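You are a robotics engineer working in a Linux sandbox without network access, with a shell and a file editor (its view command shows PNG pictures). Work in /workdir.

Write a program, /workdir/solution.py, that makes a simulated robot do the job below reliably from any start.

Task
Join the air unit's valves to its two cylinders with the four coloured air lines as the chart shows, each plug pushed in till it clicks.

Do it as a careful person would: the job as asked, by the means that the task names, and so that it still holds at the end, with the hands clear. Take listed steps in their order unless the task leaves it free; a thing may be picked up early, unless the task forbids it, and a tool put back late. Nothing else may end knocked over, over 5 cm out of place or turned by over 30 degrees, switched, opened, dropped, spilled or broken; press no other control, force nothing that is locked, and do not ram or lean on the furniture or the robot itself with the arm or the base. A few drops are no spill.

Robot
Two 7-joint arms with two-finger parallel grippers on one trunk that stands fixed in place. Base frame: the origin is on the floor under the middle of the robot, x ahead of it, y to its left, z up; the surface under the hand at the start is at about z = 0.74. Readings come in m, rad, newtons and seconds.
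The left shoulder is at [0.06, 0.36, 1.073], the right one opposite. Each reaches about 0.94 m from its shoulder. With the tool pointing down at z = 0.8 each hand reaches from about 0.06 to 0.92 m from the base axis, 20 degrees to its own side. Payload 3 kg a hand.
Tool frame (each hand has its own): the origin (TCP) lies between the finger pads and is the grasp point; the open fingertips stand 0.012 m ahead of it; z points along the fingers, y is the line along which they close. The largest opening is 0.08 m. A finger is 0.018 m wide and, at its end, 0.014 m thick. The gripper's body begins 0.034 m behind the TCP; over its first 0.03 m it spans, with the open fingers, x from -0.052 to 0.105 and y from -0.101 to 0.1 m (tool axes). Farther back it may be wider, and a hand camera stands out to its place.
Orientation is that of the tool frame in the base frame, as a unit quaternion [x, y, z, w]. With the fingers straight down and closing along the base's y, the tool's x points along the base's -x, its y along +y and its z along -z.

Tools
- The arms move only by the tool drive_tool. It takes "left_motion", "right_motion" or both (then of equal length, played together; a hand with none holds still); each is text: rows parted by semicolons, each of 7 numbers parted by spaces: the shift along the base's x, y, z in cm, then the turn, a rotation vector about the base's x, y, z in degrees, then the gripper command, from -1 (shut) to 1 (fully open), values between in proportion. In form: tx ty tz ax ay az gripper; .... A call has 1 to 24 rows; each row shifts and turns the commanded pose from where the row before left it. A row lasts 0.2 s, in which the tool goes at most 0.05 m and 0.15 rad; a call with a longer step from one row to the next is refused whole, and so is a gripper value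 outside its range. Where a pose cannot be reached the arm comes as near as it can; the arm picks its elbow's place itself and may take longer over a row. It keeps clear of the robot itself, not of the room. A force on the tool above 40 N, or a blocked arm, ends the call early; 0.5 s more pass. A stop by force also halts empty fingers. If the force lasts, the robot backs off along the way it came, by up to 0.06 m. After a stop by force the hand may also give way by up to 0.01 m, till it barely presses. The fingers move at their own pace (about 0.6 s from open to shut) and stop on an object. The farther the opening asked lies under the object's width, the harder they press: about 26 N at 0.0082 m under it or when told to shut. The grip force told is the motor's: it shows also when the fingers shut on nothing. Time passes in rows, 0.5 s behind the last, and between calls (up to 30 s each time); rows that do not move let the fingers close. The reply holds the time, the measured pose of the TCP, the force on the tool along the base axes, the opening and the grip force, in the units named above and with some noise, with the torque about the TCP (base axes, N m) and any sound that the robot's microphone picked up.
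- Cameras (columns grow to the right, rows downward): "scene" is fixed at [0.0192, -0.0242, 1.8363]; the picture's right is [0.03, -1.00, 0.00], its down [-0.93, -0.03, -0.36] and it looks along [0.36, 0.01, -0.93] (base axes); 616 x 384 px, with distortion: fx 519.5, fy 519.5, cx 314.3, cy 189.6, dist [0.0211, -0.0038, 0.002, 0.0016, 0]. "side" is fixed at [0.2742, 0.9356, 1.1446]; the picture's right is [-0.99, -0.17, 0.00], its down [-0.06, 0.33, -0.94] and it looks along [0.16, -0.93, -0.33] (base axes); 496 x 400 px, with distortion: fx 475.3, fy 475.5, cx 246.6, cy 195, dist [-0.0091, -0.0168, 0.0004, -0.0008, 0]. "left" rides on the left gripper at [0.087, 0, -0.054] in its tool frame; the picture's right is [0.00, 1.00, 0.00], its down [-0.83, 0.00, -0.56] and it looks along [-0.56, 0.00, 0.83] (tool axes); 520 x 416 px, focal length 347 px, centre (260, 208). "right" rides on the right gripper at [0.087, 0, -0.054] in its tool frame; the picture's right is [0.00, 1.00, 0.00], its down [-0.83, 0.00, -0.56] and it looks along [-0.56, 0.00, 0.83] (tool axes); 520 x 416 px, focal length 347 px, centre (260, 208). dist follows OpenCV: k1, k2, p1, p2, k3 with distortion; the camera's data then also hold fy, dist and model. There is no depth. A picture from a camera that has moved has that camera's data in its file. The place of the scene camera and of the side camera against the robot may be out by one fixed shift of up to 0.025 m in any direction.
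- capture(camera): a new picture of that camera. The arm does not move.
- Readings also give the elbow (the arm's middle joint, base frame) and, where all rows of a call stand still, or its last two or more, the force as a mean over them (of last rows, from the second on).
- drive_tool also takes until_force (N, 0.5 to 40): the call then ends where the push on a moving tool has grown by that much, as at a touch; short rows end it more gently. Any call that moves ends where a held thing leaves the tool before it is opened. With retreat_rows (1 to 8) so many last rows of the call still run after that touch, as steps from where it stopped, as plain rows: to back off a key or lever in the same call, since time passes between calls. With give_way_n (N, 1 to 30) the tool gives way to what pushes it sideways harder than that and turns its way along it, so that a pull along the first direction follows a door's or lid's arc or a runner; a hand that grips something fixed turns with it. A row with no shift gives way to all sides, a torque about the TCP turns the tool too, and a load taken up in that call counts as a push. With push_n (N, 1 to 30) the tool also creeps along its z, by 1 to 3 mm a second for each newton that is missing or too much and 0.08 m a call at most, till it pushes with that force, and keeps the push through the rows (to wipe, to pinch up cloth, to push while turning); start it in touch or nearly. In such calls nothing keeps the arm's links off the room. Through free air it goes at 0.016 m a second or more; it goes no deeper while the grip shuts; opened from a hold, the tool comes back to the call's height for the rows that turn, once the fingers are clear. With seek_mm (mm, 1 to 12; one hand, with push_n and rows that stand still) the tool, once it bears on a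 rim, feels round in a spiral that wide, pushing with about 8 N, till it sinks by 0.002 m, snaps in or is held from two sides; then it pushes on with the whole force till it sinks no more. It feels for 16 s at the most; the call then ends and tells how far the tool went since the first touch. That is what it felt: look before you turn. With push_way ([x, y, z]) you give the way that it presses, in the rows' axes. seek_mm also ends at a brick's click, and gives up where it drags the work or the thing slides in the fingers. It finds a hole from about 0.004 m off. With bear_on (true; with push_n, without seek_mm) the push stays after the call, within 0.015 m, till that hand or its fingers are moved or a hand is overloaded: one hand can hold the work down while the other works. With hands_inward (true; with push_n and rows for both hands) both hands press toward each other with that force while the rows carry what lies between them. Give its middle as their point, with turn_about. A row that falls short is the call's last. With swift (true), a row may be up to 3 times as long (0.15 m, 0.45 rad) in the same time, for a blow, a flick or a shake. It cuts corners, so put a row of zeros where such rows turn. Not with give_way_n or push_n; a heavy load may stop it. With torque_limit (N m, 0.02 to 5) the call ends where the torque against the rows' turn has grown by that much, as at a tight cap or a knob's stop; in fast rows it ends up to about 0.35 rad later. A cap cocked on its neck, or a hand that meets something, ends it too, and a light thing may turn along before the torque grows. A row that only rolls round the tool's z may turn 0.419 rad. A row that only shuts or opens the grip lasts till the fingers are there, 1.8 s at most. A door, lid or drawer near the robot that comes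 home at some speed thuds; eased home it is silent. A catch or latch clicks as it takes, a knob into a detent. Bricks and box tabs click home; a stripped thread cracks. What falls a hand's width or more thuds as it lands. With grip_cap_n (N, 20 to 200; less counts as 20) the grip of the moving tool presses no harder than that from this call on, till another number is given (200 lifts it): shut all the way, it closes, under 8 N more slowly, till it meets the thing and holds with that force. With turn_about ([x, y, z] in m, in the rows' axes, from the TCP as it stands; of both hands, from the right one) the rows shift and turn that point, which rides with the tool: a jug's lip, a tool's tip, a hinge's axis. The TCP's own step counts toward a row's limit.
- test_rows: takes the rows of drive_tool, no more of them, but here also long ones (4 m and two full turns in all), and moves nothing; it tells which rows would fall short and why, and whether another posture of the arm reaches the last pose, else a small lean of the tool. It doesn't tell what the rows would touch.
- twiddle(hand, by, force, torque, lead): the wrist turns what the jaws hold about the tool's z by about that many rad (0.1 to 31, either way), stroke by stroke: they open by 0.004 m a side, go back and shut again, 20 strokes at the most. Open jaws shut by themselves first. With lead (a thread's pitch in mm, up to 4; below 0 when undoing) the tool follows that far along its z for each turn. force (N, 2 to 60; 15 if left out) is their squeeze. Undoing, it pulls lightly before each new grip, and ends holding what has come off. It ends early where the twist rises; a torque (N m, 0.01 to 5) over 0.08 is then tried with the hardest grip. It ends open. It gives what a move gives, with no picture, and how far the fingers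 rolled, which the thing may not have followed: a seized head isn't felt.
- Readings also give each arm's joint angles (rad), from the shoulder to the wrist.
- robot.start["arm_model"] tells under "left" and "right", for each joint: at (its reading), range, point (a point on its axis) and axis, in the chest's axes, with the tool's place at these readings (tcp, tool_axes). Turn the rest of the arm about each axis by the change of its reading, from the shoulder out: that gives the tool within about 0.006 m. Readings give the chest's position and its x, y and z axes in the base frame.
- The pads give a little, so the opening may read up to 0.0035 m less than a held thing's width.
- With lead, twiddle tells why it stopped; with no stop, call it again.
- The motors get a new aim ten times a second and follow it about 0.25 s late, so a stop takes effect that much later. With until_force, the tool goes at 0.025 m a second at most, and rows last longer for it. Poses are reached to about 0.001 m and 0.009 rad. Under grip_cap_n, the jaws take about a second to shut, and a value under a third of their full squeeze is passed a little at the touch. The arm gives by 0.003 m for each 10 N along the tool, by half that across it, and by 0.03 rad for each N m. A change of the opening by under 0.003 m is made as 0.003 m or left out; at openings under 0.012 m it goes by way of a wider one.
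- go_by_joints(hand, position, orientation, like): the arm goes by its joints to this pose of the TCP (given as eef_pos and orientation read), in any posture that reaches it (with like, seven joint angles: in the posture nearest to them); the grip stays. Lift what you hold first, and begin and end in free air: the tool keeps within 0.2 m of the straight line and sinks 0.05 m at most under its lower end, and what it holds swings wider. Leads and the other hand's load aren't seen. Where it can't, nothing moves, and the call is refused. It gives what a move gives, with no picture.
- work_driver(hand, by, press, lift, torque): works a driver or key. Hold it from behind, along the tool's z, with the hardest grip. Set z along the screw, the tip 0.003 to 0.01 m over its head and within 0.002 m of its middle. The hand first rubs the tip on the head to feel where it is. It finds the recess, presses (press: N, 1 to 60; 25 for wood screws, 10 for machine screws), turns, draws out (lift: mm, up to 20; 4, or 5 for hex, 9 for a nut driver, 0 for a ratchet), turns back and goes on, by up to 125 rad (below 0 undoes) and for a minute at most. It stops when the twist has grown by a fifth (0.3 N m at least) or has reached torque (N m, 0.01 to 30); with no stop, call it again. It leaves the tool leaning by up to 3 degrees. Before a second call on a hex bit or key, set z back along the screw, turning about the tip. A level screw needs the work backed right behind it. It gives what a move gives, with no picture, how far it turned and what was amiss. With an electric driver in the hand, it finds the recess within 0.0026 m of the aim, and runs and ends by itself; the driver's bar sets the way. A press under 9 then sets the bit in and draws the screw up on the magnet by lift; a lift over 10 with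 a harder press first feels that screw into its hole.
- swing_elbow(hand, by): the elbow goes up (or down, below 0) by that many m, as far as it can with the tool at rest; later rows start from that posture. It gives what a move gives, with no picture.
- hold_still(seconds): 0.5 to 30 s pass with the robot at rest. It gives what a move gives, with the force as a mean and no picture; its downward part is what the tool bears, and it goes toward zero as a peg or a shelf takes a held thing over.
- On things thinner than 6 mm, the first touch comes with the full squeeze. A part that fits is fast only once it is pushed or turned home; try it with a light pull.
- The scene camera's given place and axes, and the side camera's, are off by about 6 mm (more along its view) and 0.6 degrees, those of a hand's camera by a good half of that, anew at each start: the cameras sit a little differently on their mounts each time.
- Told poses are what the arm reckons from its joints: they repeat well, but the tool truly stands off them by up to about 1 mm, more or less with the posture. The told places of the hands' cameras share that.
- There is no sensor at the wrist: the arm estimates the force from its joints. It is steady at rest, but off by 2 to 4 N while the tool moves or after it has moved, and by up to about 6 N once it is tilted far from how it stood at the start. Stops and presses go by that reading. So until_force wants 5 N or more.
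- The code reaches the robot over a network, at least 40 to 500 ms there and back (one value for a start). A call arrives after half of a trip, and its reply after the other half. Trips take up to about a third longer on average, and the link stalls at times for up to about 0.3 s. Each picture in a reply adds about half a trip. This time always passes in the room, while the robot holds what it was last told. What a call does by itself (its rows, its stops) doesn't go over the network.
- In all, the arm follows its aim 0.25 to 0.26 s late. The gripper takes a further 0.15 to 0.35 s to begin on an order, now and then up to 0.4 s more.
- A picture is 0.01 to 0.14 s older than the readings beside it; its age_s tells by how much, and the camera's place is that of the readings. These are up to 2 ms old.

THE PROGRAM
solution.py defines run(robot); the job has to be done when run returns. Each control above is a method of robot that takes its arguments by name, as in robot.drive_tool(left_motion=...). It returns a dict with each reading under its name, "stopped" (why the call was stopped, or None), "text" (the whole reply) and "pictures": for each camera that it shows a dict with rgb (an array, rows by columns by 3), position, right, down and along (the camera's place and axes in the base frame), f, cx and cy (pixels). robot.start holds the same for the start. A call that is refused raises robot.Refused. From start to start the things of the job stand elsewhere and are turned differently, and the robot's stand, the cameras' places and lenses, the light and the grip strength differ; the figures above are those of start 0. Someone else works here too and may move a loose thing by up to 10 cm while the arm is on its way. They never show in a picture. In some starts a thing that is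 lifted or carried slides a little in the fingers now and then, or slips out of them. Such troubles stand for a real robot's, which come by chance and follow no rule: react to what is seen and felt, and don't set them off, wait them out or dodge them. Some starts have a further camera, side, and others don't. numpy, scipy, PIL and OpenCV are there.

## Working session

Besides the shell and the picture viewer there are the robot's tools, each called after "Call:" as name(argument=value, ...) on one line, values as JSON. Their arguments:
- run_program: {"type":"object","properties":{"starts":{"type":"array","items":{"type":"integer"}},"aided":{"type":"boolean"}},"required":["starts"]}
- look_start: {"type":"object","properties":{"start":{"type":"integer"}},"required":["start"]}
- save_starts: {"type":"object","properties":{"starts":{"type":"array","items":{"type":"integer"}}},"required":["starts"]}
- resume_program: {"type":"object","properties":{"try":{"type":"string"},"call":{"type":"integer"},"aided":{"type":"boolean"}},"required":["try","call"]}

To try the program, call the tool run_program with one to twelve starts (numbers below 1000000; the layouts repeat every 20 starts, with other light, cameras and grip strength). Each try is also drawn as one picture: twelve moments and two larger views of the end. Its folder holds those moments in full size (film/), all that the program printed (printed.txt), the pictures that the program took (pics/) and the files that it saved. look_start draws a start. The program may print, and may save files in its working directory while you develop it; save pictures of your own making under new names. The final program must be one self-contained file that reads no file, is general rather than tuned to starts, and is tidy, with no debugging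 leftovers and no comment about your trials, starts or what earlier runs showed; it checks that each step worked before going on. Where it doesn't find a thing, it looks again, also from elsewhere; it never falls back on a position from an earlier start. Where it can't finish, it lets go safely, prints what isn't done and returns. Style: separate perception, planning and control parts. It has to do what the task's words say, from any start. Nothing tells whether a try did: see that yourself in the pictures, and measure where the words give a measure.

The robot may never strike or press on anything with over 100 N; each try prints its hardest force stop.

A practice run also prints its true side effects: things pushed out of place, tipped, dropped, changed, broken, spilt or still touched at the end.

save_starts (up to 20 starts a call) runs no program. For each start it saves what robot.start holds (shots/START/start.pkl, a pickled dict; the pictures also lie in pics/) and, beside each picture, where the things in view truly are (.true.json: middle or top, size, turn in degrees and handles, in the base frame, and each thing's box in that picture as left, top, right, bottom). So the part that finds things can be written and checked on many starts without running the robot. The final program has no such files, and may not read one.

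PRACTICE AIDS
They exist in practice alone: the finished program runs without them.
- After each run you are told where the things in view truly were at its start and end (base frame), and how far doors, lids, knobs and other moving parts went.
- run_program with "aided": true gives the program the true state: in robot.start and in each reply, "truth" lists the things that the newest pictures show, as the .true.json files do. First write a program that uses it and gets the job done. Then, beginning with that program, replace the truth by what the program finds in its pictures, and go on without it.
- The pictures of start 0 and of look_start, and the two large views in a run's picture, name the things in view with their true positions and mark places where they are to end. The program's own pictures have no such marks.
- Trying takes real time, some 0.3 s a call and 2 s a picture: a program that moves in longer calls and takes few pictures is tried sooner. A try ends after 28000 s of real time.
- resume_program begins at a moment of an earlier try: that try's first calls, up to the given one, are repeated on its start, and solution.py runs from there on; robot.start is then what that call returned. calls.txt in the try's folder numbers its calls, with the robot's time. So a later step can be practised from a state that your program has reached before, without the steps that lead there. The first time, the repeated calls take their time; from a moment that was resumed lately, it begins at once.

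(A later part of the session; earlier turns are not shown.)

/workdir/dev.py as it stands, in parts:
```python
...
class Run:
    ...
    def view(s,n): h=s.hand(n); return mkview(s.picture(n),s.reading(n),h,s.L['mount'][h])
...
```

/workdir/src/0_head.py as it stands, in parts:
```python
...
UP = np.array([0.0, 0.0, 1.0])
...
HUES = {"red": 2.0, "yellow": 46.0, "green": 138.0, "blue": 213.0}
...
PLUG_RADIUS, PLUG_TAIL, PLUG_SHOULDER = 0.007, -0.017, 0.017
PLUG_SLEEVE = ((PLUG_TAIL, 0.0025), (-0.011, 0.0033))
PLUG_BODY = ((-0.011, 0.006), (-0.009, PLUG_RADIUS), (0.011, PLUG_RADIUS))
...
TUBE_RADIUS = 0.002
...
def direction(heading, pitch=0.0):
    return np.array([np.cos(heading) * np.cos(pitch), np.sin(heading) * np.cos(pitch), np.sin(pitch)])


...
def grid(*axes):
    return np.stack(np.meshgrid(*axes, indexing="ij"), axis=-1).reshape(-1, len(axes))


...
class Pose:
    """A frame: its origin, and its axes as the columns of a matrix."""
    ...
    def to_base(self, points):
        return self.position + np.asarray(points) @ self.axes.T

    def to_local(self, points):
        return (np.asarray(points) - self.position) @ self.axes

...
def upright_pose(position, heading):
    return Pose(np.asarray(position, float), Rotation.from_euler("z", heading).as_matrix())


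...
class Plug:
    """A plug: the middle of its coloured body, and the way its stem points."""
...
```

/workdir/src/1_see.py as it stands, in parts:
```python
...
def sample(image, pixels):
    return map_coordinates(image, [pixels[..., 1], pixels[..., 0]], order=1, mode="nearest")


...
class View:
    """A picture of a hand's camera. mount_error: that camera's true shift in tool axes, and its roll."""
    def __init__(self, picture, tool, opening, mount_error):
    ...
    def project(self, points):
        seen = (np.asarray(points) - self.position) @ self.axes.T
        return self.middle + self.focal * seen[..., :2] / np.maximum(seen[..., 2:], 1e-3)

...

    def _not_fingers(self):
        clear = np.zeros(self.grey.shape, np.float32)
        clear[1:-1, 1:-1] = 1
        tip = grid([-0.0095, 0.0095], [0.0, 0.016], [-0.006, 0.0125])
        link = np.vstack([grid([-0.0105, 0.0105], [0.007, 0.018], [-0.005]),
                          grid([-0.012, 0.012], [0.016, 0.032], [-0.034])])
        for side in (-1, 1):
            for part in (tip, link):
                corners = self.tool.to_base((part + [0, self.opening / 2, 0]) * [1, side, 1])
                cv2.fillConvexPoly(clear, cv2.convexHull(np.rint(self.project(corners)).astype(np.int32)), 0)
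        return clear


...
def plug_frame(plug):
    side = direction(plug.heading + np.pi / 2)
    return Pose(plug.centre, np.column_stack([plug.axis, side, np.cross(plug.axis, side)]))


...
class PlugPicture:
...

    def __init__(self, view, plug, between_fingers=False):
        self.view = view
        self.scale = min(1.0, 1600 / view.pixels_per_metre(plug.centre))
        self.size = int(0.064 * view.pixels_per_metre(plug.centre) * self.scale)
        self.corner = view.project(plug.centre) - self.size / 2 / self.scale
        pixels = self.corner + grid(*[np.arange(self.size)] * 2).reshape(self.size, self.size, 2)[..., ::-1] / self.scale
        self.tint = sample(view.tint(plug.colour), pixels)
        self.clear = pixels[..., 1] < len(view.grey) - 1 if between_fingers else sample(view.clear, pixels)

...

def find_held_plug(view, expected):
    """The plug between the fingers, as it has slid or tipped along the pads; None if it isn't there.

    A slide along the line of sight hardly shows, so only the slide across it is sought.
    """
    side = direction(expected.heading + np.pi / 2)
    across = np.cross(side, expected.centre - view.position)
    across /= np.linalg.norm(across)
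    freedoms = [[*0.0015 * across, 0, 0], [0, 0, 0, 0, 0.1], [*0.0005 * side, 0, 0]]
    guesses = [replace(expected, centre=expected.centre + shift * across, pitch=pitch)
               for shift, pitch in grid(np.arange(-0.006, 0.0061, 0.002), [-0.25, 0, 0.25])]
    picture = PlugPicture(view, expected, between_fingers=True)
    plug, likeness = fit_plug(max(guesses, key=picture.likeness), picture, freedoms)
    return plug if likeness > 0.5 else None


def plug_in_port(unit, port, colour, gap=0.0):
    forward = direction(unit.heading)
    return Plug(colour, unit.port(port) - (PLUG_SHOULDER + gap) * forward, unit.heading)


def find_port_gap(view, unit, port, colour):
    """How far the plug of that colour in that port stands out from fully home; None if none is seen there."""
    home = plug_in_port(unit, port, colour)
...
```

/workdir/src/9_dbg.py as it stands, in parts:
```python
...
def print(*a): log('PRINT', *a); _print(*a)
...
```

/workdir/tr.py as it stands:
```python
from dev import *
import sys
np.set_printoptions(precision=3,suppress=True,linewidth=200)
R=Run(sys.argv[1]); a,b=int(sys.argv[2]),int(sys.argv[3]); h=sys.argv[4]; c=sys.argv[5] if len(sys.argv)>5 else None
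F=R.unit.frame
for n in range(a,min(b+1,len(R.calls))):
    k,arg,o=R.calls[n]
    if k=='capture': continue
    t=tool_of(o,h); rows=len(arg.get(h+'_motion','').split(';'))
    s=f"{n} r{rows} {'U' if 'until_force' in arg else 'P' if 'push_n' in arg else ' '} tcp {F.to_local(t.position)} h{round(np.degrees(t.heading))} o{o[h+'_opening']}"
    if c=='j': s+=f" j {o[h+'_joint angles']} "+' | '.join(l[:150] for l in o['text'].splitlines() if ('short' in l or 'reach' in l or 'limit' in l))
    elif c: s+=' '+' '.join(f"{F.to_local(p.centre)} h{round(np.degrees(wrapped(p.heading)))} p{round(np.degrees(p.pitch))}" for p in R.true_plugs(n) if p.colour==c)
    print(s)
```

View /workdir/v/a.png

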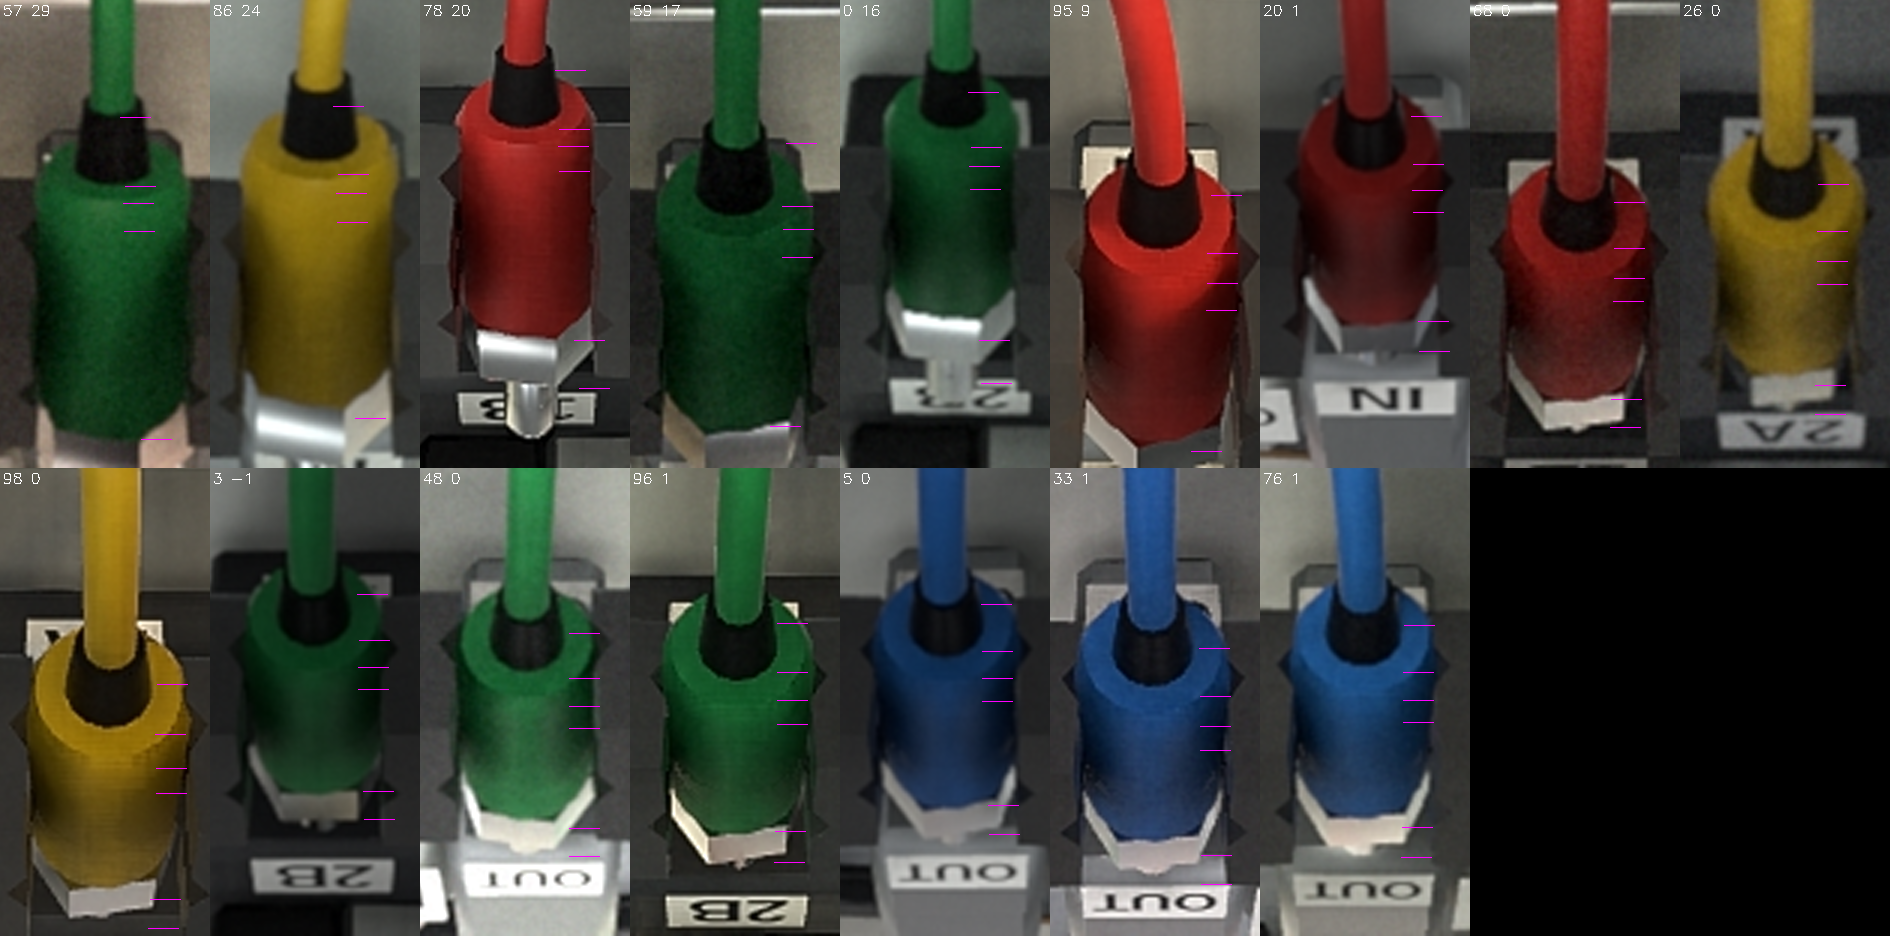

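```bash
cd /workdir && cat > t18.py <<'E'
from dev import *
import sys
rows=pickle.load(open('v/held.pkl','rb'))
def colourfulness(view,colour,k):
    pure=cv2.cvtColor(np.float32([[[HUES[colour],1,1]]]),cv2.COLOR_HSV2RGB)[0,0]
    pure=pure-pure.mean(); pure/=pure@pure
    return np.clip((view.rgb@pure)/(view.grey+k),0,None).astype(np.float32)
def est(view,expected,k,pw,E):
    side = direction(expected.heading + np.pi / 2)
    across = np.cross(side, expected.centre - view.position); across /= np.linalg.norm(across)
    G=grid(np.arange(-0.007,0.0071,0.0001),np.radians(np.arange(-20,32,0.5)))
    fw=direction(expected.heading); sh,p=G.T
    axis=np.outer(np.cos(p),fw)+np.outer(np.sin(p),UP); top=np.cross(axis,side)
    img=colourfulness(view,expected.colour,k)**pw
    img=cv2.blur(img,(5,1))
    score=0; parts=[]
    for x,z,sg in E:
        px=view.project(expected.centre+np.outer(sh,across)+x*axis+z*top)
        d=sg*(sample(img,px+[0,1.])-sample(img,px-[0,1.])+0.3*(sample(img,px+[0,2.5])-sample(img,px-[0,2.5])))
        parts.append(d)
    parts=np.array(parts); score=np.sqrt(np.clip(parts,0,None)).sum(0); b=score.argmax()
    return Plug(expected.colour,expected.centre+sh[b]*across,expected.heading,p[b]),parts[:,b]
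V=[View(r['pic'],Pose(*r['tool']),r['opening'],r['mount']) for r in rows]
np.set_printoptions(precision=2,suppress=True,linewidth=200)
for k,pw in ((0.1,1),(0.1,0.5),(0.2,0.7),(0.3,0.5),(0.05,1)):
    E=((-0.017,0.002,-1),(-0.011,0.0033,1),(0.011,0.007,-1))
    out=[]
    for r,v in zip(rows,V):
        T=Plug(*r['true']); lean=np.arcsin(v.tool.axes[:,2]@direction(v.tool.heading))
        ft=0.012*np.cos(lean)+0.009*np.sin(lean)
        e=Plug(T.colour,upright_pose(v.tool.position,v.tool.heading).to_base(-np.array([-0.002,0,ft+0.0017-0.007])),v.tool.heading)
        p,parts=est(v,e,k,pw,E); F=plug_frame(e)
        tip=lambda q:(1000*F.to_local(q.centre+0.03*q.axis))
        out.append([np.degrees(p.pitch-T.pitch),*(tip(p)-tip(T)),*parts,np.degrees(T.pitch),*(1000*F.to_local(T.centre))])
    out=np.array(out); print(k,pw,'med',np.median(out,0),'\n sd',out.std(0),'\n min',out.min(0),'\n max',out.max(0))
    print(' ',[(i,rows[i]['true'][0],out[i,0].round(1),out[i,7].round()) for i in np.argsort(-abs(out[:,0]-np.median(out[:,0])))[:6]])
    print(' ',{c:np.mean([o[0] for o,r in zip(out,rows) if r['true'][0]==c]).round(1) for c in HUES})
E
python3 t18.py
```

```text
0.1 1 med [-1.    0.6   0.11 -1.05  0.51  0.51  0.61  0.   -0.2  -0.19  0.65] 
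 sd [0.95 1.54 0.72 0.73 0.14 0.14 0.11 4.92 1.65 0.6  1.09] 
 min [-5.   -6.14 -2.06 -3.57  0.26  0.3   0.29 -7.   -6.3  -1.69 -2.94] 
 max [ 2.5   5.29  2.2   1.05  1.07  0.9   1.   29.    7.81  1.4   3.3 ]
  [(np.int64(0), 'green', np.float64(-5.0), np.float64(16.0)), (np.int64(97), 'green', np.float64(2.5), np.float64(1.0)), (np.int64(57), 'green', np.float64(2.0), np.float64(29.0)), (np.int64(78), 'red', np.float64(-3.5), np.float64(20.0)), (np.int64(59), 'green', np.float64(1.0), np.float64(17.0)), (np.int64(10), 'blue', np.float64(-2.5), np.float64(-1.0))]
  {'red': np.float64(-0.8), 'yellow': np.float64(-0.8), 'green': np.float64(-0.8), 'blue': np.float64(-1.0)}
0.1 0.5 med [-0.5   0.63  0.11 -0.85  0.45  0.31  0.64  0.   -0.2  -0.19  0.65] 
 sd [1.   1.53 0.72 0.75 0.14 0.12 0.13 4.92 1.65 0.6  1.09] 
 min [-5.5  -6.09 -2.06 -3.34  0.17  0.17  0.37 -7.   -6.3  -1.69 -2.94] 
 max [ 2.5   5.29  2.2   1.14  0.75  0.65  0.92 29.    7.81  1.4   3.3 ]
  [(np.int64(0), 'green', np.float64(-5.5), np.float64(16.0)), (np.int64(97), 'green', np.float64(2.5), np.float64(1.0)), (np.int64(57), 'green', np.float64(2.5), np.float64(29.0)), (np.int64(78), 'red', np.float64(-3.0), np.float64(20.0)), (np.int64(36), 'red', np.float64(-2.5), np.float64(-2.0)), (np.int64(59), 'green', np.float64(1.5), np.float64(17.0))]
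  {'red': np.float64(-0.7), 'yellow': np.float64(-0.8), 'green': np.float64(-0.6), 'blue': np.float64(-0.7)}
0.2 0.7 med [-0.5   0.58  0.11 -0.85  0.4   0.41  0.54  0.   -0.2  -0.19  0.65] 
 sd [0.92 1.53 0.72 0.72 0.08 0.08 0.09 4.92 1.65 0.6  1.09] 
 min [-5.   -6.07 -2.06 -3.22  0.27  0.23  0.34 -7.   -6.3  -1.69 -2.94] 
 max [ 2.5   5.29  2.2   1.4   0.73  0.66  0.79 29.    7.81  1.4   3.3 ]
  [(np.int64(0), 'green', np.float64(-5.0), np.float64(16.0)), (np.int64(97), 'green', np.float64(2.5), np.float64(1.0)), (np.int64(57), 'green', np.float64(2.5), np.float64(29.0)), (np.int64(78), 'red', np.float64(-3.0), np.float64(20.0)), (np.int64(95), 'red', np.float64(-2.5), np.float64(9.0)), (np.int64(59), 'green', np.float64(1.5), np.float64(17.0))]
  {'red': np.float64(-0.6), 'yellow': np.float64(-0.7), 'green': np.float64(-0.7), 'blue': np.float64(-0.7)}
0.3 0.5 med [-0.5   0.6   0.11 -0.75  0.36  0.35  0.5   0.   -0.2  -0.19  0.65] 
 sd [0.88 1.53 0.72 0.71 0.06 0.07 0.11 4.92 1.65 0.6  1.09] 
 min [-4.5  -6.07 -2.06 -2.87  0.24  0.21  0.31 -7.   -6.3  -1.69 -2.94] 
 max [ 3.    5.32  2.2   1.4   0.55  0.58  0.75 29.    7.81  1.4   3.3 ]
  [(np.int64(0), 'green', np.float64(-4.5), np.float64(16.0)), (np.int64(97), 'green', np.float64(3.0), np.float64(1.0)), (np.int64(57), 'green', np.float64(2.5), np.float64(29.0)), (np.int64(78), 'red', np.float64(-2.5), np.float64(20.0)), (np.int64(59), 'green', np.float64(1.5), np.float64(17.0)), (np.int64(8), 'green', np.float64(-2.0), np.float64(-1.0))]
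  {'red': np.float64(-0.4), 'yellow': np.float64(-0.5), 'green': np.float64(-0.4), 'blue': np.float64(-0.5)}
0.05 1 med [-1.    0.61  0.11 -1.    0.65  0.46  0.71  0.   -0.2  -0.19  0.65] 
 sd [1.1  1.55 0.72 0.77 0.25 0.22 0.12 4.92 1.65 0.6  1.09] 
 min [-5.5  -6.14 -2.06 -3.57  0.2   0.25  0.35 -7.   -6.3  -1.69 -2.94] 
 max [ 2.5   5.29  2.2   1.05  1.39  1.09  1.2  29.    7.81  1.4   3.3 ]
  [(np.int64(0), 'green', np.float64(-5.5), np.float64(16.0)), (np.int64(97), 'green', np.float64(2.5), np.float64(1.0)), (np.int64(67), 'blue', np.float64(1.5), np.float64(3.0)), (np.int64(78), 'red', np.float64(-3.5), np.float64(20.0)), (np.int64(82), 'green', np.float64(1.0), np.float64(5.0)), (np.int64(102), 'green', np.float64(1.0), np.float64(-2.0))]
  {'red': np.float64(-0.9), 'yellow': np.float64(-1.1), 'green': np.float64(-0.8), 'blue': np.float64(-1.0)}
```

```bash
cd /workdir && python3 - <<'E'
import re
s=open('src/1_see.py').read()
a=s.index('def find_held_plug'); b=s.index('def plug_in_port')
s=s[:a]+'''def find_held_plug(view, expected):
    """The plug between the fingers, as it has slid or tipped along the pads; None if it isn't there.

    It is placed by the edges where tube, sleeve, body and nut meet along its top. A slide along the
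    line of sight hardly shows, so only the slide across it is sought.
    """
    forward, side = direction(expected.heading), direction(expected.heading + np.pi / 2)
    across = np.cross(side, expected.centre - view.position)
    shifts, pitches = grid(np.arange(-0.007, 0.0071, 0.0001), np.radians(np.arange(-20, 32, 0.5))).T
    centres = expected.centre + np.outer(shifts, across / np.linalg.norm(across))
    axes = np.outer(np.cos(pitches), forward) + np.outer(np.sin(pitches), UP)
    strength = cv2.blur(view.colour_strength(expected.colour), (5, 1))
    steps = []
    for along, radius, sign in ((PLUG_TAIL, TUBE_RADIUS, -1), (*PLUG_SLEEVE[-1], 1), (*PLUG_BODY[-1], -1)):
        pixels = view.project(centres + along * axes + radius * np.cross(axes, side))
        steps.append(sum(sign * weight * (sample(strength, pixels + [0, rows]) - sample(strength, pixels - [0, rows]))
                         for rows, weight in ((1.0, 1.0), (2.5, 0.3))))
    steps = np.maximum(steps, 0)
    best = np.sqrt(steps).sum(0).argmax()
    return Plug(expected.colour, centres[best], expected.heading, pitches[best]) if steps[:, best].min() > 0.1 else None


'''+s[b:]
s=s.replace('''    def _not_fingers(self):''','''    def colour_strength(self, colour):
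        """How strongly each pixel leans toward that colour; unlike the tint, this still shows under a sheen."""
        pure = cv2.cvtColor(np.float32([[[HUES[colour], 1, 1]]]), cv2.COLOR_HSV2RGB)[0, 0]
        pure -= pure.mean()
        return np.sqrt(np.maximum(self.rgb @ pure / (pure @ pure) / (self.grey + 0.3), 0)).astype(np.float32)

    def _not_fingers(self):''')
s=s.replace("def __init__(self, view, plug, between_fingers=False):","def __init__(self, view, plug):")
s=s.replace("self.clear = pixels[..., 1] < len(view.grey) - 1 if between_fingers else sample(view.clear, pixels)","self.clear = sample(view.clear, pixels)")
open('src/1_see.py','w').write(s)
E
cat runs/011_start5*/log.txt | cut -c1-200 | head -80; python3 tr.py 011_start5 1 110 left j | cut -c1-220
```

```text
[8] unit [0.4432 0.0887 0.74  ] -> [0.442  0.09   0.7399] 0.02 [0, 1, 2, 3, 4, 5, 6, 7]
[10] chart [0.319 0.029 0.   ] -3 {'red': (3, 0), 'yellow': (4, 7), 'green': (5, 6), 'blue': (2, 1)}
[13] ends {'red': [(0.063, 0.419, 20), (0.047, 0.46, 21)], 'yellow': [(-0.044, 0.307, -7), (-0.039, 0.35, -7)], 'green': [(0.128, -0.358, 26)], 'blue': [(0.153, -0.257, -4), (0.156, -0.213, -2)]}
[16] ends {'red': [(0.048, 0.46, 20), (0.064, 0.419, 21)], 'yellow': [(-0.27, 0.463, -90), (-0.039, 0.35, -6), (-0.044, 0.307, -7)], 'green': [(0.13, -0.357, 25), (0.147, -0.398, 23)], 'blue': [(0.153
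[16] moves [('green', 'right', False, 5, 4.1, -1.0), ('blue', 'right', False, 2, 4.6, 1.0), ('green', 'right', False, 6, 4.7, 1.0), ('blue', 'left', False, 2, 4.8, 1.0)]
[18] grasp green moved [ 0.5 -2.6] skew 0 lean 6 open 0.026 cost 0.0 clear 0.0442
[21] down False [-0.5 -0.3 -0.1] opening 0.0126
[26] held (array([-0.4,  0.5, -0.5]), -0.2)
[28] touch [-7.8 -0.6 -0.4] 0 True
[29] pushed 22 [-4.1 -1.8  0.6] 0
[30]     heard: snap
[30] pushed 30 [ 1.6 -0.9 -1.2] 1
[34] gap 5 [1.1]
[37] ends {'red': [(0.063, 0.419, 21), (0.047, 0.46, 21)], 'yellow': [(-0.044, 0.307, -8), (-0.04, 0.35, -7)], 'green': [(-0.096, -0.153, -39)], 'blue': [(0.153, -0.257, -4), (0.155, -0.213, -3)]}
[37] moves [('green', 'right', False, 6, 1.4, 0.8), ('green', 'left', False, 6, 1.5, 0.8), ('blue', 'right', False, 2, 4.5, 1.0), ('blue', 'left', False, 2, 4.7, 1.0)]
[39] grasp green moved [ 0.3 -0.6] skew 0 lean 6 open 0.026 cost 0.36 clear 0.0052
[42] down False [-0.1 -0.1  0.4] opening 0.0124
[44] held (array([-0. ,  0.9,  0.7]), -3.3)
[46] touch [-13.7   0.5  -0.6] 0 True
[47]     heard: snap
[47] pushed 22 [-1.4 -0.7 -0.5] 1
[51] gap 5 [0.9]
[51] gap 6 [0.6]
[54] ends {'red': [(0.062, 0.419, 20), (0.047, 0.46, 20)], 'yellow': [(-0.044, 0.307, -7), (-0.04, 0.35, -7)], 'blue': [(0.153, -0.256, -4), (0.156, -0.213, -2)]}
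[54] moves [('blue', 'right', False, 2, 4.5, 1.0), ('blue', 'left', False, 2, 4.7, 1.0), ('yellow', 'left', False, 4, 4.8, -1.0), ('yellow', 'left', False, 7, 4.8, 1.0)]
[56] grasp blue moved [ 0.7 -2.8] skew 12 lean 6 open 0.03 cost 0.21 clear 0.0104
[59] down False [1.  0.1 0. ] opening 0.0126
[64] held (array([-0.1,  0.9, -0.3]), 0.5)
[66] touch [-11.7  -0.6  -0.5] 0 True
[67]     heard: snap
[67] pushed 22 [-0.8 -1.3  0.2] 1
[71] gap 2 [0.4]
[71] gap 5 [0.6]
[74] ends {'red': [(0.063, 0.419, 21), (0.047, 0.46, 21)], 'yellow': [(-0.044, 0.307, -7), (-0.039, 0.35, -7)], 'blue': [(-0.12, 0.153, 50)]}
[74] moves [('blue', 'left', False, 1, 0.8, -0.7), ('blue', 'right', False, 1, 1.4, -0.7), ('yellow', 'left', False, 4, 7.8, -1.0), ('yellow', 'left', False, 7, 7.8, 1.0)]
[76] grasp blue moved [-0.   1.7] skew 0 lean 6 open 0.026 cost 0.0 clear 0.02
[79] down False [-0.1 -0.2 -0.6] opening 0.0126
[81] held (array([-0.2,  0.5, -0.2]), -1.3)
[83] touch [-7.9  0.2 -0.6] 0 True
[84]     heard: snap
[84] pushed 22 [ 0.   1.  -0.6] 1
[88] gap 1 [0.5]
[88] gap 2 [-0.3]
[91] ends {'red': [(0.063, 0.419, 20), (0.048, 0.461, 20)], 'yellow': [(-0.043, 0.307, -7), (-0.039, 0.351, -6)]}
[91] moves [('red', 'left', False, 3, 3.9, 1.0), ('red', 'left', False, 0, 4.5, -1.0), ('yellow', 'left', False, 4, 4.8, -1.0), ('yellow', 'left', False, 7, 4.8, 1.0)]
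[93] grasp red moved [-0.2  1.9] skew 0 lean 6 open 0.026 cost 0.0 clear 0.0749
[96] down False [0.1 0.8 0.4] opening 0.0124
[101] held (array([0.2, 0.1, 0.4]), -0.1)
[103] touch [-4.9  0.2 -0.6] 0 True
[104]     heard: snap
[104] pushed 22 [0.8 1.4 0.2] 1
[108] gap 1 [0.1]
[108] gap 2 [-0.4]
[108] gap 3 [-0.4]
[108] gap 5 [-0.1]
[111] ends {'red': [], 'yellow': [(-0.043, 0.307, -6), (-0.039, 0.351, -7)]}
[114] ends {'red': [], 'yellow': [(-0.269, 0.515, 90), (-0.27, 0.624, 112), (-0.039, 0.351, -7), (-0.043, 0.307, -6)]}
[117] ends {'red': [], 'yellow': [(-0.269, 0.515, 90), (-0.043, 0.307, -7), (-0.039, 0.351, -6), (-0.27, 0.624, 112)]}
[120] ends {'red': [], 'yellow': [(-0.038, 0.351, -7), (-0.043, 0.308, -7), (-0.269, 0.515, 90), (-0.27, 0.624, 112)]}
[120] moves [('yellow', 'left', False, 4, 4.1, -1.0), ('yellow', 'left', False, 4, 4.4, -1.0), ('yellow', 'left', False, 7, 4.8, 1.0), ('yellow', 'left', False, 4, 4.9, -1.0)]
[122] grasp yellow moved [-2.1  1.2] skew 0 lean 6 open 0.026 cost 0.0 clear 0.0479
[125] down False [ 0.1  0.2 -0.7] opening 0.0126
[130] held (array([-0.1,  0.2, -0.1]), -0.4)
[132] touch [-11.    0.4   0.3] 0 True
[133]     heard: snap
[133] pushed 22 [ 0.4  0.6 -0.1] 1
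[137] gap 2 [-0.]
[137] gap 3 [-0.1]
[137] gap 4 [-0.1]
[137] gap 5 [0.1]
[137] gap 6 [0.3]
[140] ends {'red': [], 'yellow': [(-0.11, -0.188, -61)]}
[143] ends {'red': [], 'yellow': [(-0.275, 0.452, 87), (-0.27, 0.516, -90), (-0.275, 0.563, 90), (-0.271, 0.624, 111), (-0.11, -0.188, -61)]}
[146] ends {'red': [], 'yellow': [(-0.11, -0.188, -61), (-0.275, 0.452, 87), (-0.27, 0.516, -90), (-0.275, 0.563, 90), (-0.271, 0.624, 111)]}
[149] ends {'red': [], 'yellow': [(-0.11, -0.188, -61), (-0.275, 0.452, 87), (-0.27, 0.516, -90), (-0.275, 0.563, 90), (-0.271, 0.624, 111)]}
[149] moves [('yellow', 'left', False, 7, 1.4, 1.0), ('yellow', 'right', False, 7, 1.5, 0.6), ('yellow', 'left', False, 7, 1.5, -1.0), ('yellow', 'left', False, 7, 1.7, -1.0)]
[151] PRINT Setback: from close by, the yellow plug is not where it can be taken
[152] PRINT Not done: the left hand ended 0.397 m short (no stop was told)
3 r8   tcp [-0.112  0.21   0.359] h0 o0.08 j [0.124, -0.932, 0.077, 2.766, 0.065, 1.306, 0.152] 
6 r10   tcp [-0.048  0.149  0.151] h0 o0.08 j [0.141, -0.213, 0.232, 2.864, 0.103, 0.49, 0.278] 
9 r12   tcp [-0.05 -0.    0.41] h0 o0.08 j [0.23, -0.649, 0.471, 2.52, 0.061, 0.908, 0.63] 
11 r9   tcp [-0.14  0.28  0.39] h0 o0.08 j [0.124, -1.018, -0.115, 2.71, -0.094, 1.511, 0.073] 
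14 r7   tcp [-0.14  0.46  0.36] h0 o0.08 j [-0.014, -0.737, -0.468, 2.559, -0.391, 1.517, -0.262] 
17 r11   tcp [-0.14  0.52  0.37] h0 o0.08 j [-0.077, -0.895, -0.63, 2.615, -0.45, 1.246, -0.398] 
19 r1   tcp [-0.14  0.52  0.37] h0 o0.08 j [-0.079, -0.895, -0.63, 2.615, -0.45, 1.246, -0.398] 
20 r1 U tcp [-0.14  0.52  0.37] h0 o0.08 j [-0.079, -0.895, -0.63, 2.615, -0.45, 1.246, -0.398] 
21 r1   tcp [-0.14  0.52  0.37] h0 o0.08 j [-0.079, -0.895, -0.63, 2.615, -0.45, 1.246, -0.398] 
22 r1   tcp [-0.14  0.52  0.37] h0 o0.08 j [-0.079, -0.895, -0.63, 2.615, -0.449, 1.246, -0.4] 
23 r1   tcp [-0.14  0.52  0.37] h0 o0.08 j [-0.079, -0.895, -0.63, 2.615, -0.45, 1.246, -0.4] 
24 r1   tcp [-0.14  0.52  0.37] h0 o0.08 j [-0.079, -0.895, -0.63, 2.615, -0.45, 1.246, -0.4] 
25 r1   tcp [-0.14  0.52  0.37] h0 o0.08 j [-0.079, -0.895, -0.63, 2.615, -0.449, 1.246, -0.4] 
27 r1   tcp [-0.14  0.52  0.37] h0 o0.08 j [-0.079, -0.895, -0.63, 2.615, -0.449, 1.246, -0.4] 
28 r1 U tcp [-0.14  0.52  0.37] h0 o0.08 j [-0.079, -0.895, -0.63, 2.615, -0.449, 1.246, -0.4] 
29 r1 P tcp [-0.14  0.52  0.37] h0 o0.08 j [-0.079, -0.895, -0.63, 2.615, -0.449, 1.246, -0.4] 
30 r1 P tcp [-0.14  0.52  0.37] h0 o0.08 j [-0.079, -0.895, -0.63, 2.615, -0.449, 1.246, -0.4] 
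31 r1   tcp [-0.14  0.52  0.37] h0 o0.08 j [-0.079, -0.895, -0.63, 2.615, -0.449, 1.246, -0.4] 
32 r1   tcp [-0.14  0.52  0.37] h0 o0.08 j [-0.079, -0.895, -0.63, 2.615, -0.449, 1.246, -0.4] 
33 r1   tcp [-0.14  0.52  0.37] h0 o0.08 j [-0.079, -0.895, -0.628, 2.615, -0.449, 1.246, -0.4] 
35 r11   tcp [-0.14  0.28  0.39] h0 o0.08 j [0.093, -1.014, -0.093, 2.71, -0.079, 1.51, 0.058] 
38 r10   tcp [-0.14   0.521  0.371] h0 o0.08 j [-0.079, -0.887, -0.63, 2.609, -0.443, 1.25, -0.405] 
40 r1   tcp [-0.14   0.521  0.371] h0 o0.08 j [-0.079, -0.887, -0.63, 2.609, -0.443, 1.25, -0.405] 
41 r1 U tcp [-0.14   0.521  0.371] h0 o0.08 j [-0.079, -0.887, -0.63, 2.609, -0.443, 1.25, -0.405] 
42 r1   tcp [-0.14   0.521  0.371] h0 o0.08 j [-0.079, -0.887, -0.63, 2.609, -0.443, 1.25, -0.405] 
43 r1   tcp [-0.14   0.521  0.371] h0 o0.08 j [-0.079, -0.887, -0.63, 2.609, -0.443, 1.25, -0.405] 
45 r1   tcp [-0.14   0.521  0.371] h0 o0.08 j [-0.079, -0.887, -0.63, 2.609, -0.443, 1.25, -0.405] 
46 r1 U tcp [-0.14   0.521  0.371] h0 o0.08 j [-0.079, -0.887, -0.63, 2.609, -0.443, 1.25, -0.405] 
47 r1 P tcp [-0.14   0.521  0.371] h0 o0.08 j [-0.079, -0.887, -0.63, 2.609, -0.442, 1.25, -0.405] 
48 r1   tcp [-0.14   0.521  0.371] h0 o0.08 j [-0.079, -0.887, -0.63, 2.609, -0.443, 1.25, -0.405] 
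49 r1   tcp [-0.14   0.521  0.371] h0 o0.08 j [-0.079, -0.887, -0.63, 2.609, -0.442, 1.25, -0.405] 
50 r1   tcp [-0.14   0.521  0.371] h0 o0.08 j [-0.079, -0.887, -0.63, 2.609, -0.442, 1.25, -0.405] 
52 r10   tcp [-0.14  0.28  0.39] h0 o0.08 j [0.086, -1.012, -0.089, 2.712, -0.075, 1.51, 0.051] 
55 r12   tcp [-0.14  0.52  0.37] h0 o0.08 j [-0.094, -0.881, -0.618, 2.613, -0.435, 1.243, -0.414] 
57 r1   tcp [-0.14  0.52  0.37] h0 o0.08 j [-0.094, -0.881, -0.618, 2.613, -0.435, 1.243, -0.414] 
58 r1 U tcp [-0.14  0.52  0.37] h0 o0.08 j [-0.094, -0.881, -0.618, 2.613, -0.435, 1.243, -0.414] 
59 r1   tcp [-0.14  0.52  0.37] h0 o0.08 j [-0.094, -0.881, -0.618, 2.613, -0.435, 1.243, -0.414] 
60 r1   tcp [-0.14  0.52  0.37] h0 o0.08 j [-0.08, -0.888, -0.628, 2.613, -0.445, 1.248, -0.405] 
61 r1   tcp [-0.14  0.52  0.37] h0 o0.08 j [-0.08, -0.888, -0.627, 2.613, -0.445, 1.248, -0.405] 
62 r1   tcp [-0.14  0.52  0.37] h0 o0.08 j [-0.08, -0.888, -0.627, 2.613, -0.445, 1.248, -0.405] 
63 r1   tcp [-0.14  0.52  0.37] h0 o0.08 j [-0.08, -0.888, -0.627, 2.613, -0.445, 1.248, -0.405] 
65 r1   tcp [-0.14  0.52  0.37] h0 o0.08 j [-0.08, -0.888, -0.627, 2.613, -0.445, 1.248, -0.405] 
66 r1 U tcp [-0.14  0.52  0.37] h0 o0.08 j [-0.08, -0.888, -0.627, 2.613, -0.445, 1.248, -0.405] 
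67 r1 P tcp [-0.14  0.52  0.37] h0 o0.08 j [-0.08, -0.887, -0.627, 2.613, -0.445, 1.248, -0.405] 
68 r1   tcp [-0.14  0.52  0.37] h0 o0.08 j [-0.08, -0.888, -0.627, 2.613, -0.445, 1.248, -0.405] 
69 r1   tcp [-0.14  0.52  0.37] h0 o0.08 j [-0.08, -0.888, -0.627, 2.613, -0.445, 1.248, -0.405] 
70 r1   tcp [-0.14  0.52  0.37] h0 o0.08 j [-0.08, -0.888, -0.627, 2.613, -0.445, 1.248, -0.405] 
72 r12   tcp [-0.14  0.28  0.39] h0 o0.08 j [0.087, -1.012, -0.091, 2.71, -0.077, 1.508, 0.049] 
75 r10   tcp [-0.121  0.151  0.104] h50 o0.04 j [-0.63, -1.086, 1.613, 2.957, 1.466, 1.0, 0.48] 
77 r5   tcp [-0.121  0.153  0.04 ] h51 o0.026 j [-0.82, -1.08, 1.927, 2.882, 1.735, 0.904, 0.389] 
78 r6 U tcp [-0.121  0.153  0.014] h51 o0.026 j [-0.89, -1.11, 2.037, 2.841, 1.838, 0.892, 0.335] 
79 r3   tcp [-0.121  0.153  0.014] h51 o0.0126 j [-0.89, -1.108, 2.037, 2.841, 1.838, 0.892, 0.337] 
80 r13   tcp [-0.054  0.128  0.075] h0 o0.0129 j [-0.96, -1.103, 1.78, 2.752, 1.63, 0.972, -0.552] 
82 r6   tcp [-0.044  0.128  0.05 ] h0 o0.0129 j [-1.042, -1.127, 1.88, 2.707, 1.728, 0.939, -0.6] 
83 r11 U tcp [-0.027  0.129  0.049] h0 o0.0129 j [-1.101, -1.143, 1.885, 2.662, 1.719, 0.944, -0.614] 
84 r3 P tcp [-0.019  0.129  0.049] h-2 o0.0126 j [-1.141, -1.136, 1.881, 2.634, 1.676, 0.955, -0.642] 
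85 r3   tcp [-0.019  0.129  0.049] h-2 o0.0237 j [-1.141, -1.136, 1.881, 2.634, 1.676, 0.955, -0.642] 
86 r3   tcp [-0.019  0.129  0.089] h-2 o0.0237 j [-1.066, -1.098, 1.747, 2.67, 1.55, 0.981, -0.595] 
87 r4   tcp [-0.009  0.129  0.151] h0 o0.0237 j [-1.059, -1.08, 1.531, 2.618, 1.278, 1.168, -0.487] 
89 r10   tcp [-0.14   0.28   0.388] h0 o0.0237 j [-0.941, -1.257, 0.578, 2.67, 0.503, 1.716, -0.695] 
92 r11   tcp [0.062 0.418 0.106] h21 o0.0398 j [-2.157, -0.576, 1.969, 2.484, 1.075, 0.571, -0.707] 
94 r5   tcp [0.061 0.42  0.039] h21 o0.0258 j [-2.368, -0.71, 2.227, 2.409, 1.321, 0.518, -0.876] 
95 r5 U tcp [0.061 0.421 0.015] h21 o0.0258 j [-2.442, -0.756, 2.309, 2.372, 1.405, 0.499, -0.942] 
96 r3   tcp [0.061 0.421 0.015] h21 o0.0124 j [-2.442, -0.756, 2.307, 2.374, 1.405, 0.499, -0.942] 
97 r19   tcp [-0.069  0.42   0.369] h0 o0.0124 j [-1.293, -0.941, 0.66, 2.613, 0.616, 1.328, -0.993] 
98 r11   tcp [-0.066  0.167  0.37 ] h0 o0.0124 j [-0.89, -1.342, 0.838, 2.604, 0.869, 1.621, -0.49] 
99 r18   tcp [-0.15   0.018  0.095] h0 o0.0124 j [-0.405, -1.349, 1.705, 2.805, 1.63, 1.206, -0.063] 
100 r7   tcp [-0.055  0.019  0.075] h0 o0.0124 j [-0.803, -1.403, 1.763, 2.588, 1.67, 1.223, -0.251] 
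102 r6   tcp [-0.044  0.019  0.05 ] h0 o0.0124 j [-0.867, -1.412, 1.831, 2.545, 1.731, 1.194, -0.279] 
103 r11 U tcp [-0.024  0.019  0.049] h0 o0.0124 j [-0.934, -1.433, 1.826, 2.494, 1.719, 1.208, -0.293] 
104 r3 P tcp [-0.018  0.02   0.05 ] h-3 o0.0124 j [-0.974, -1.41, 1.82, 2.471, 1.688, 1.215, -0.347] 
105 r3   tcp [-0.018  0.02   0.05 ] h-3 o0.0235 j [-0.976, -1.41, 1.82, 2.471, 1.688, 1.215, -0.347] 
106 r3   tcp [-0.018  0.02   0.09 ] h-3 o0.0235 j [-0.942, -1.388, 1.716, 2.498, 1.595, 1.262, -0.333] 
107 r4   tcp [-0.01   0.02   0.149] h0 o0.0235 j [-0.986, -1.335, 1.555, 2.447, 1.403, 1.403, -0.276] 
109 r11   tcp [-0.141  0.279  0.39 ] h0 o0.0235 j [-1.002, -1.306, 0.599, 2.665, 0.538, 1.752, -0.749] 
```

```bash
cd /workdir && python3 - <<'E'
import pickle,numpy as np
s=pickle.load(open('shots/0/start.pkl','rb'))
for j in s['arm_model']['left']['joints'] if 'joints' in s['arm_model']['left'] else [s['arm_model']['left']]: print(j)
print({k:v for k,v in s['arm_model']['left'].items() if k!='joints'})
E
python3 tr.py 011_start5 109 160 left j | cut -c1-320; python3 - <<'E'
from dev import *
R=Run('011_start5')
for n in (72,75,77,78,80,89,92,95,97,98,99,100,109,150,152):
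    o=R.calls[n][2]; print(n,o['left_eef_pos'],o['left_elbow'])
print(R.calls[152][2]['text'][:1500])
E
```

```text
{'at': [0.13823, 0.00035, 0.05463, 2.09928, -0.00052, 1.04249, 0.19216], 'range': [[-2.86234, 2.86234], [-1.72788, 1.72788], [-2.86234, 2.86234], [0.10472, 3.03687], [-2.86234, 2.86234], [-0.57596, 3.12414], [-3.64774, 2.07694]], 'point': [[0.06, 0.36, 0.0], [0.06, 0.36, 0.0], [0.0601, 0.36, 0.316], [0.1411, 0.3442, 0.316], [0.5073, 0.2726, 0.1935], [0.5073, 0.2726, 0.1935], [0.5936, 0.2558, 0.0864]], 'axis': [[0.0, 0.0, -1.0], [0.1378, 0.9905, 0.0], [-0.0003, 0.0, -1.0], [0.1917, 0.9815, 0.0], [-0.8474, 0.1655, 0.5045], [0.192, 0.9814, 0.0004], [0.0005, -0.0005, 1.0]], 'slides': [False, False, False, False, False, False, False], 'tcp': [0.5936, 0.2558, -0.0136], 'tool_axes': [[-1.0, 0.0009, 0.0005], [0.0009, 1.0, 0.0005], [-0.0005, 0.0005, -1.0]]}
{'at': [0.13823, 0.00035, 0.05463, 2.09928, -0.00052, 1.04249, 0.19216], 'range': [[-2.86234, 2.86234], [-1.72788, 1.72788], [-2.86234, 2.86234], [0.10472, 3.03687], [-2.86234, 2.86234], [-0.57596, 3.12414], [-3.64774, 2.07694]], 'point': [[0.06, 0.36, 0.0], [0.06, 0.36, 0.0], [0.0601, 0.36, 0.316], [0.1411, 0.3442, 0.316], [0.5073, 0.2726, 0.1935], [0.5073, 0.2726, 0.1935], [0.5936, 0.2558, 0.0864]], 'axis': [[0.0, 0.0, -1.0], [0.1378, 0.9905, 0.0], [-0.0003, 0.0, -1.0], [0.1917, 0.9815, 0.0], [-0.8474, 0.1655, 0.5045], [0.192, 0.9814, 0.0004], [0.0005, -0.0005, 1.0]], 'slides': [False, False, False, False, False, False, False], 'tcp': [0.5936, 0.2558, -0.0136], 'tool_axes': [[-1.0, 0.0009, 0.0005], [0.0009, 1.0, 0.0005], [-0.0005, 0.0005, -1.0]]}
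109 r11   tcp [-0.141  0.279  0.39 ] h0 o0.0235 j [-1.002, -1.306, 0.599, 2.665, 0.538, 1.752, -0.749] 
112 r7   tcp [-0.139  0.461  0.36 ] h0 o0.0235 j [-1.349, -0.827, 0.635, 2.567, 0.255, 1.454, -0.97] 
115 r9   tcp [-0.08   0.169  0.33 ] h0 o0.0235 j [-0.965, -1.094, 0.967, 2.499, 0.703, 1.758, -0.454] 
118 r9   tcp [0.02 0.42 0.36] h0 o0.0235 j [-1.518, -0.66, 0.997, 2.293, 0.485, 1.368, -0.785] 
121 r9   tcp [-0.04   0.352  0.105] h-7 o0.0396 j [-1.571, -0.272, 1.552, 2.852, 1.004, 0.342, -1.082] 
123 r5   tcp [-0.043  0.352  0.039] h-7 o0.0255 j [-2.215, -0.447, 2.276, 2.719, 1.557, 0.328, -1.522] 
124 r5 U tcp [-0.042  0.353  0.014] h-7 o0.0255 j [-2.281, -0.557, 2.353, 2.665, 1.681, 0.384, -1.611] 
125 r3   tcp [-0.042  0.353  0.014] h-7 o0.0126 j [-2.281, -0.557, 2.353, 2.665, 1.681, 0.384, -1.611] 
126 r16   tcp [-0.07  0.37  0.37] h0 o0.0126 j [-1.117, -1.016, 0.621, 2.663, 0.607, 1.346, -0.855] 
127 r18   tcp [-0.065 -0.168  0.37 ] h0 o0.0126 j [-0.852, -1.278, 1.194, 1.984, 1.122, 1.676, 0.201] 
128 r18   tcp [-0.149 -0.018  0.095] h0 o0.0126 j [-0.469, -1.108, 1.717, 2.719, 1.499, 0.988, 0.003] 
129 r7   tcp [-0.055 -0.02   0.075] h0 o0.0126 j [-0.855, -1.161, 1.815, 2.51, 1.527, 0.997, -0.168] 
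131 r6   tcp [-0.044 -0.019  0.05 ] h0 o0.0126 j [-0.925, -1.199, 1.887, 2.468, 1.595, 0.977, -0.204] 
132 r11 U tcp [-0.03  -0.018  0.05 ] h0 o0.0126 j [-0.969, -1.206, 1.887, 2.436, 1.588, 0.983, -0.218] 
133 r3 P tcp [-0.019 -0.018  0.049] h0 o0.0126 j [-1.016, -1.206, 1.887, 2.403, 1.566, 1.0, -0.227] 
134 r3   tcp [-0.019 -0.018  0.049] h0 o0.0237 j [-1.016, -1.206, 1.887, 2.403, 1.566, 1.0, -0.225] 
135 r3   tcp [-0.018 -0.019  0.089] h0 o0.0237 j [-0.967, -1.162, 1.785, 2.433, 1.468, 1.035, -0.197] 
136 r4   tcp [-0.01  -0.018  0.15 ] h0 o0.0237 j [-0.983, -1.107, 1.62, 2.386, 1.271, 1.21, -0.161] 
138 r12   tcp [-0.14   0.279  0.39 ] h0 o0.0237 j [-0.845, -1.21, 0.531, 2.677, 0.452, 1.674, -0.621] 
141 r7   tcp [-0.139  0.46   0.36 ] h0 o0.0237 j [-1.152, -0.744, 0.476, 2.576, 0.145, 1.426, -0.845] 
144 r9   tcp [-0.08  0.17  0.33] h0 o0.0237 j [-0.815, -0.93, 0.894, 2.519, 0.599, 1.644, -0.328] 
147 r9   tcp [0.02 0.42 0.36] h0 o0.0237 j [-1.269, -0.494, 0.819, 2.314, 0.312, 1.286, -0.637] 
150 r15   tcp [-0.27   0.517  0.104] h-90 o0.0396 j [-1.81, -0.3, 0.841, 3.035, 0.621, 0.48, -3.154] 
152 r15   tcp [-0.235  0.468  0.116] h-78 o0.0396 j [-1.96, -1.386, 1.538, 3.035, 1.51, 1.473, -3.213] left hand out of reach, approached as far as the arm can: row 2 (row 2: joint 4 at its end (1 is at the shoulder); short by 0.009 m and 0.035 rad)
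72 [0.3019, 0.37, 1.1297] [-0.1629, 0.3871, 1.3101]
75 [0.3209, 0.2413, 0.8443] [-0.119, 0.128, 1.2172]
77 [0.3209, 0.2432, 0.7798] [-0.0828, 0.0939, 1.197]
78 [0.3207, 0.243, 0.7538] [-0.071, 0.0811, 1.18]
80 [0.3875, 0.2184, 0.8147] [-0.04, 0.0759, 1.2]
89 [0.3017, 0.3702, 1.1284] [-0.068, 0.1081, 1.2361]
92 [0.5034, 0.5084, 0.8459] [0.2329, 0.236, 1.3208]
95 [0.503, 0.5114, 0.755] [0.296, 0.2411, 1.2649]
97 [0.3726, 0.5103, 1.1091] [0.0492, 0.1371, 1.3122]
98 [0.3763, 0.2572, 1.1099] [-0.078, 0.092, 1.1982]
99 [0.2919, 0.1084, 0.8349] [-0.1929, 0.1622, 1.1318]
100 [0.3869, 0.1094, 0.8151] [-0.0998, 0.078, 1.1101]
109 [0.3008, 0.369, 1.1298] [-0.055, 0.0928, 1.2221]
150 [0.172, 0.6069, 0.8443] [0.13, 0.335, 1.391]
152 [0.2068, 0.5582, 0.8557] [0.254, 0.105, 1.1339]
time: 294.6
left_eef_pos: [0.2068, 0.5582, 0.8557]
left_orientation: [0.63, 0.776, -0.027, 0.032]
left_contact_force: [0.6, 1.8, 0.8]
left_wrist_torque: [-0.03, -0.07, -0.13]
left_opening: 0.0396
left_finger_force: 0.0
left_joint angles: [-1.96, -1.386, 1.538, 3.035, 1.51, 1.473, -3.213]
left_elbow: [0.254, 0.105, 1.1339]
left hand out of reach, approached as far as the arm can: row 2 (row 2: joint 4 at its end (1 is at the shoulder); short by 0.009 m and 0.035 rad)
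right_eef_pos: [0.3278, -0.3554, 1.0737]
right_orientation: [0.001, 0.999, -0.003, 0.041]
right_contact_force: [0.0, -2.7, 0.7]
right_wrist_torque: [0.27, -0.04, 0.23]
right_opening: 0.0237
right_finger_force: 0.0
right_joint angles: [-0.188, -1.042, 0.19, 2.892, 0.176, 1.206, -0.138]
right_elbow: [-0.1649, -0.301, 1.3021]
left joints allow a turn about the tool's z of: [0.349, -5.236]
right joints allow a turn about the tool's z of: [2.967, -4.538]
chest position: [-0.0002, 0.0002, 1.073]
chest axes: [[1.0, 0.0, 0.0002], [0.0, 1.0, 0.0], [-0.0002, 0.0, 1.0]]
```

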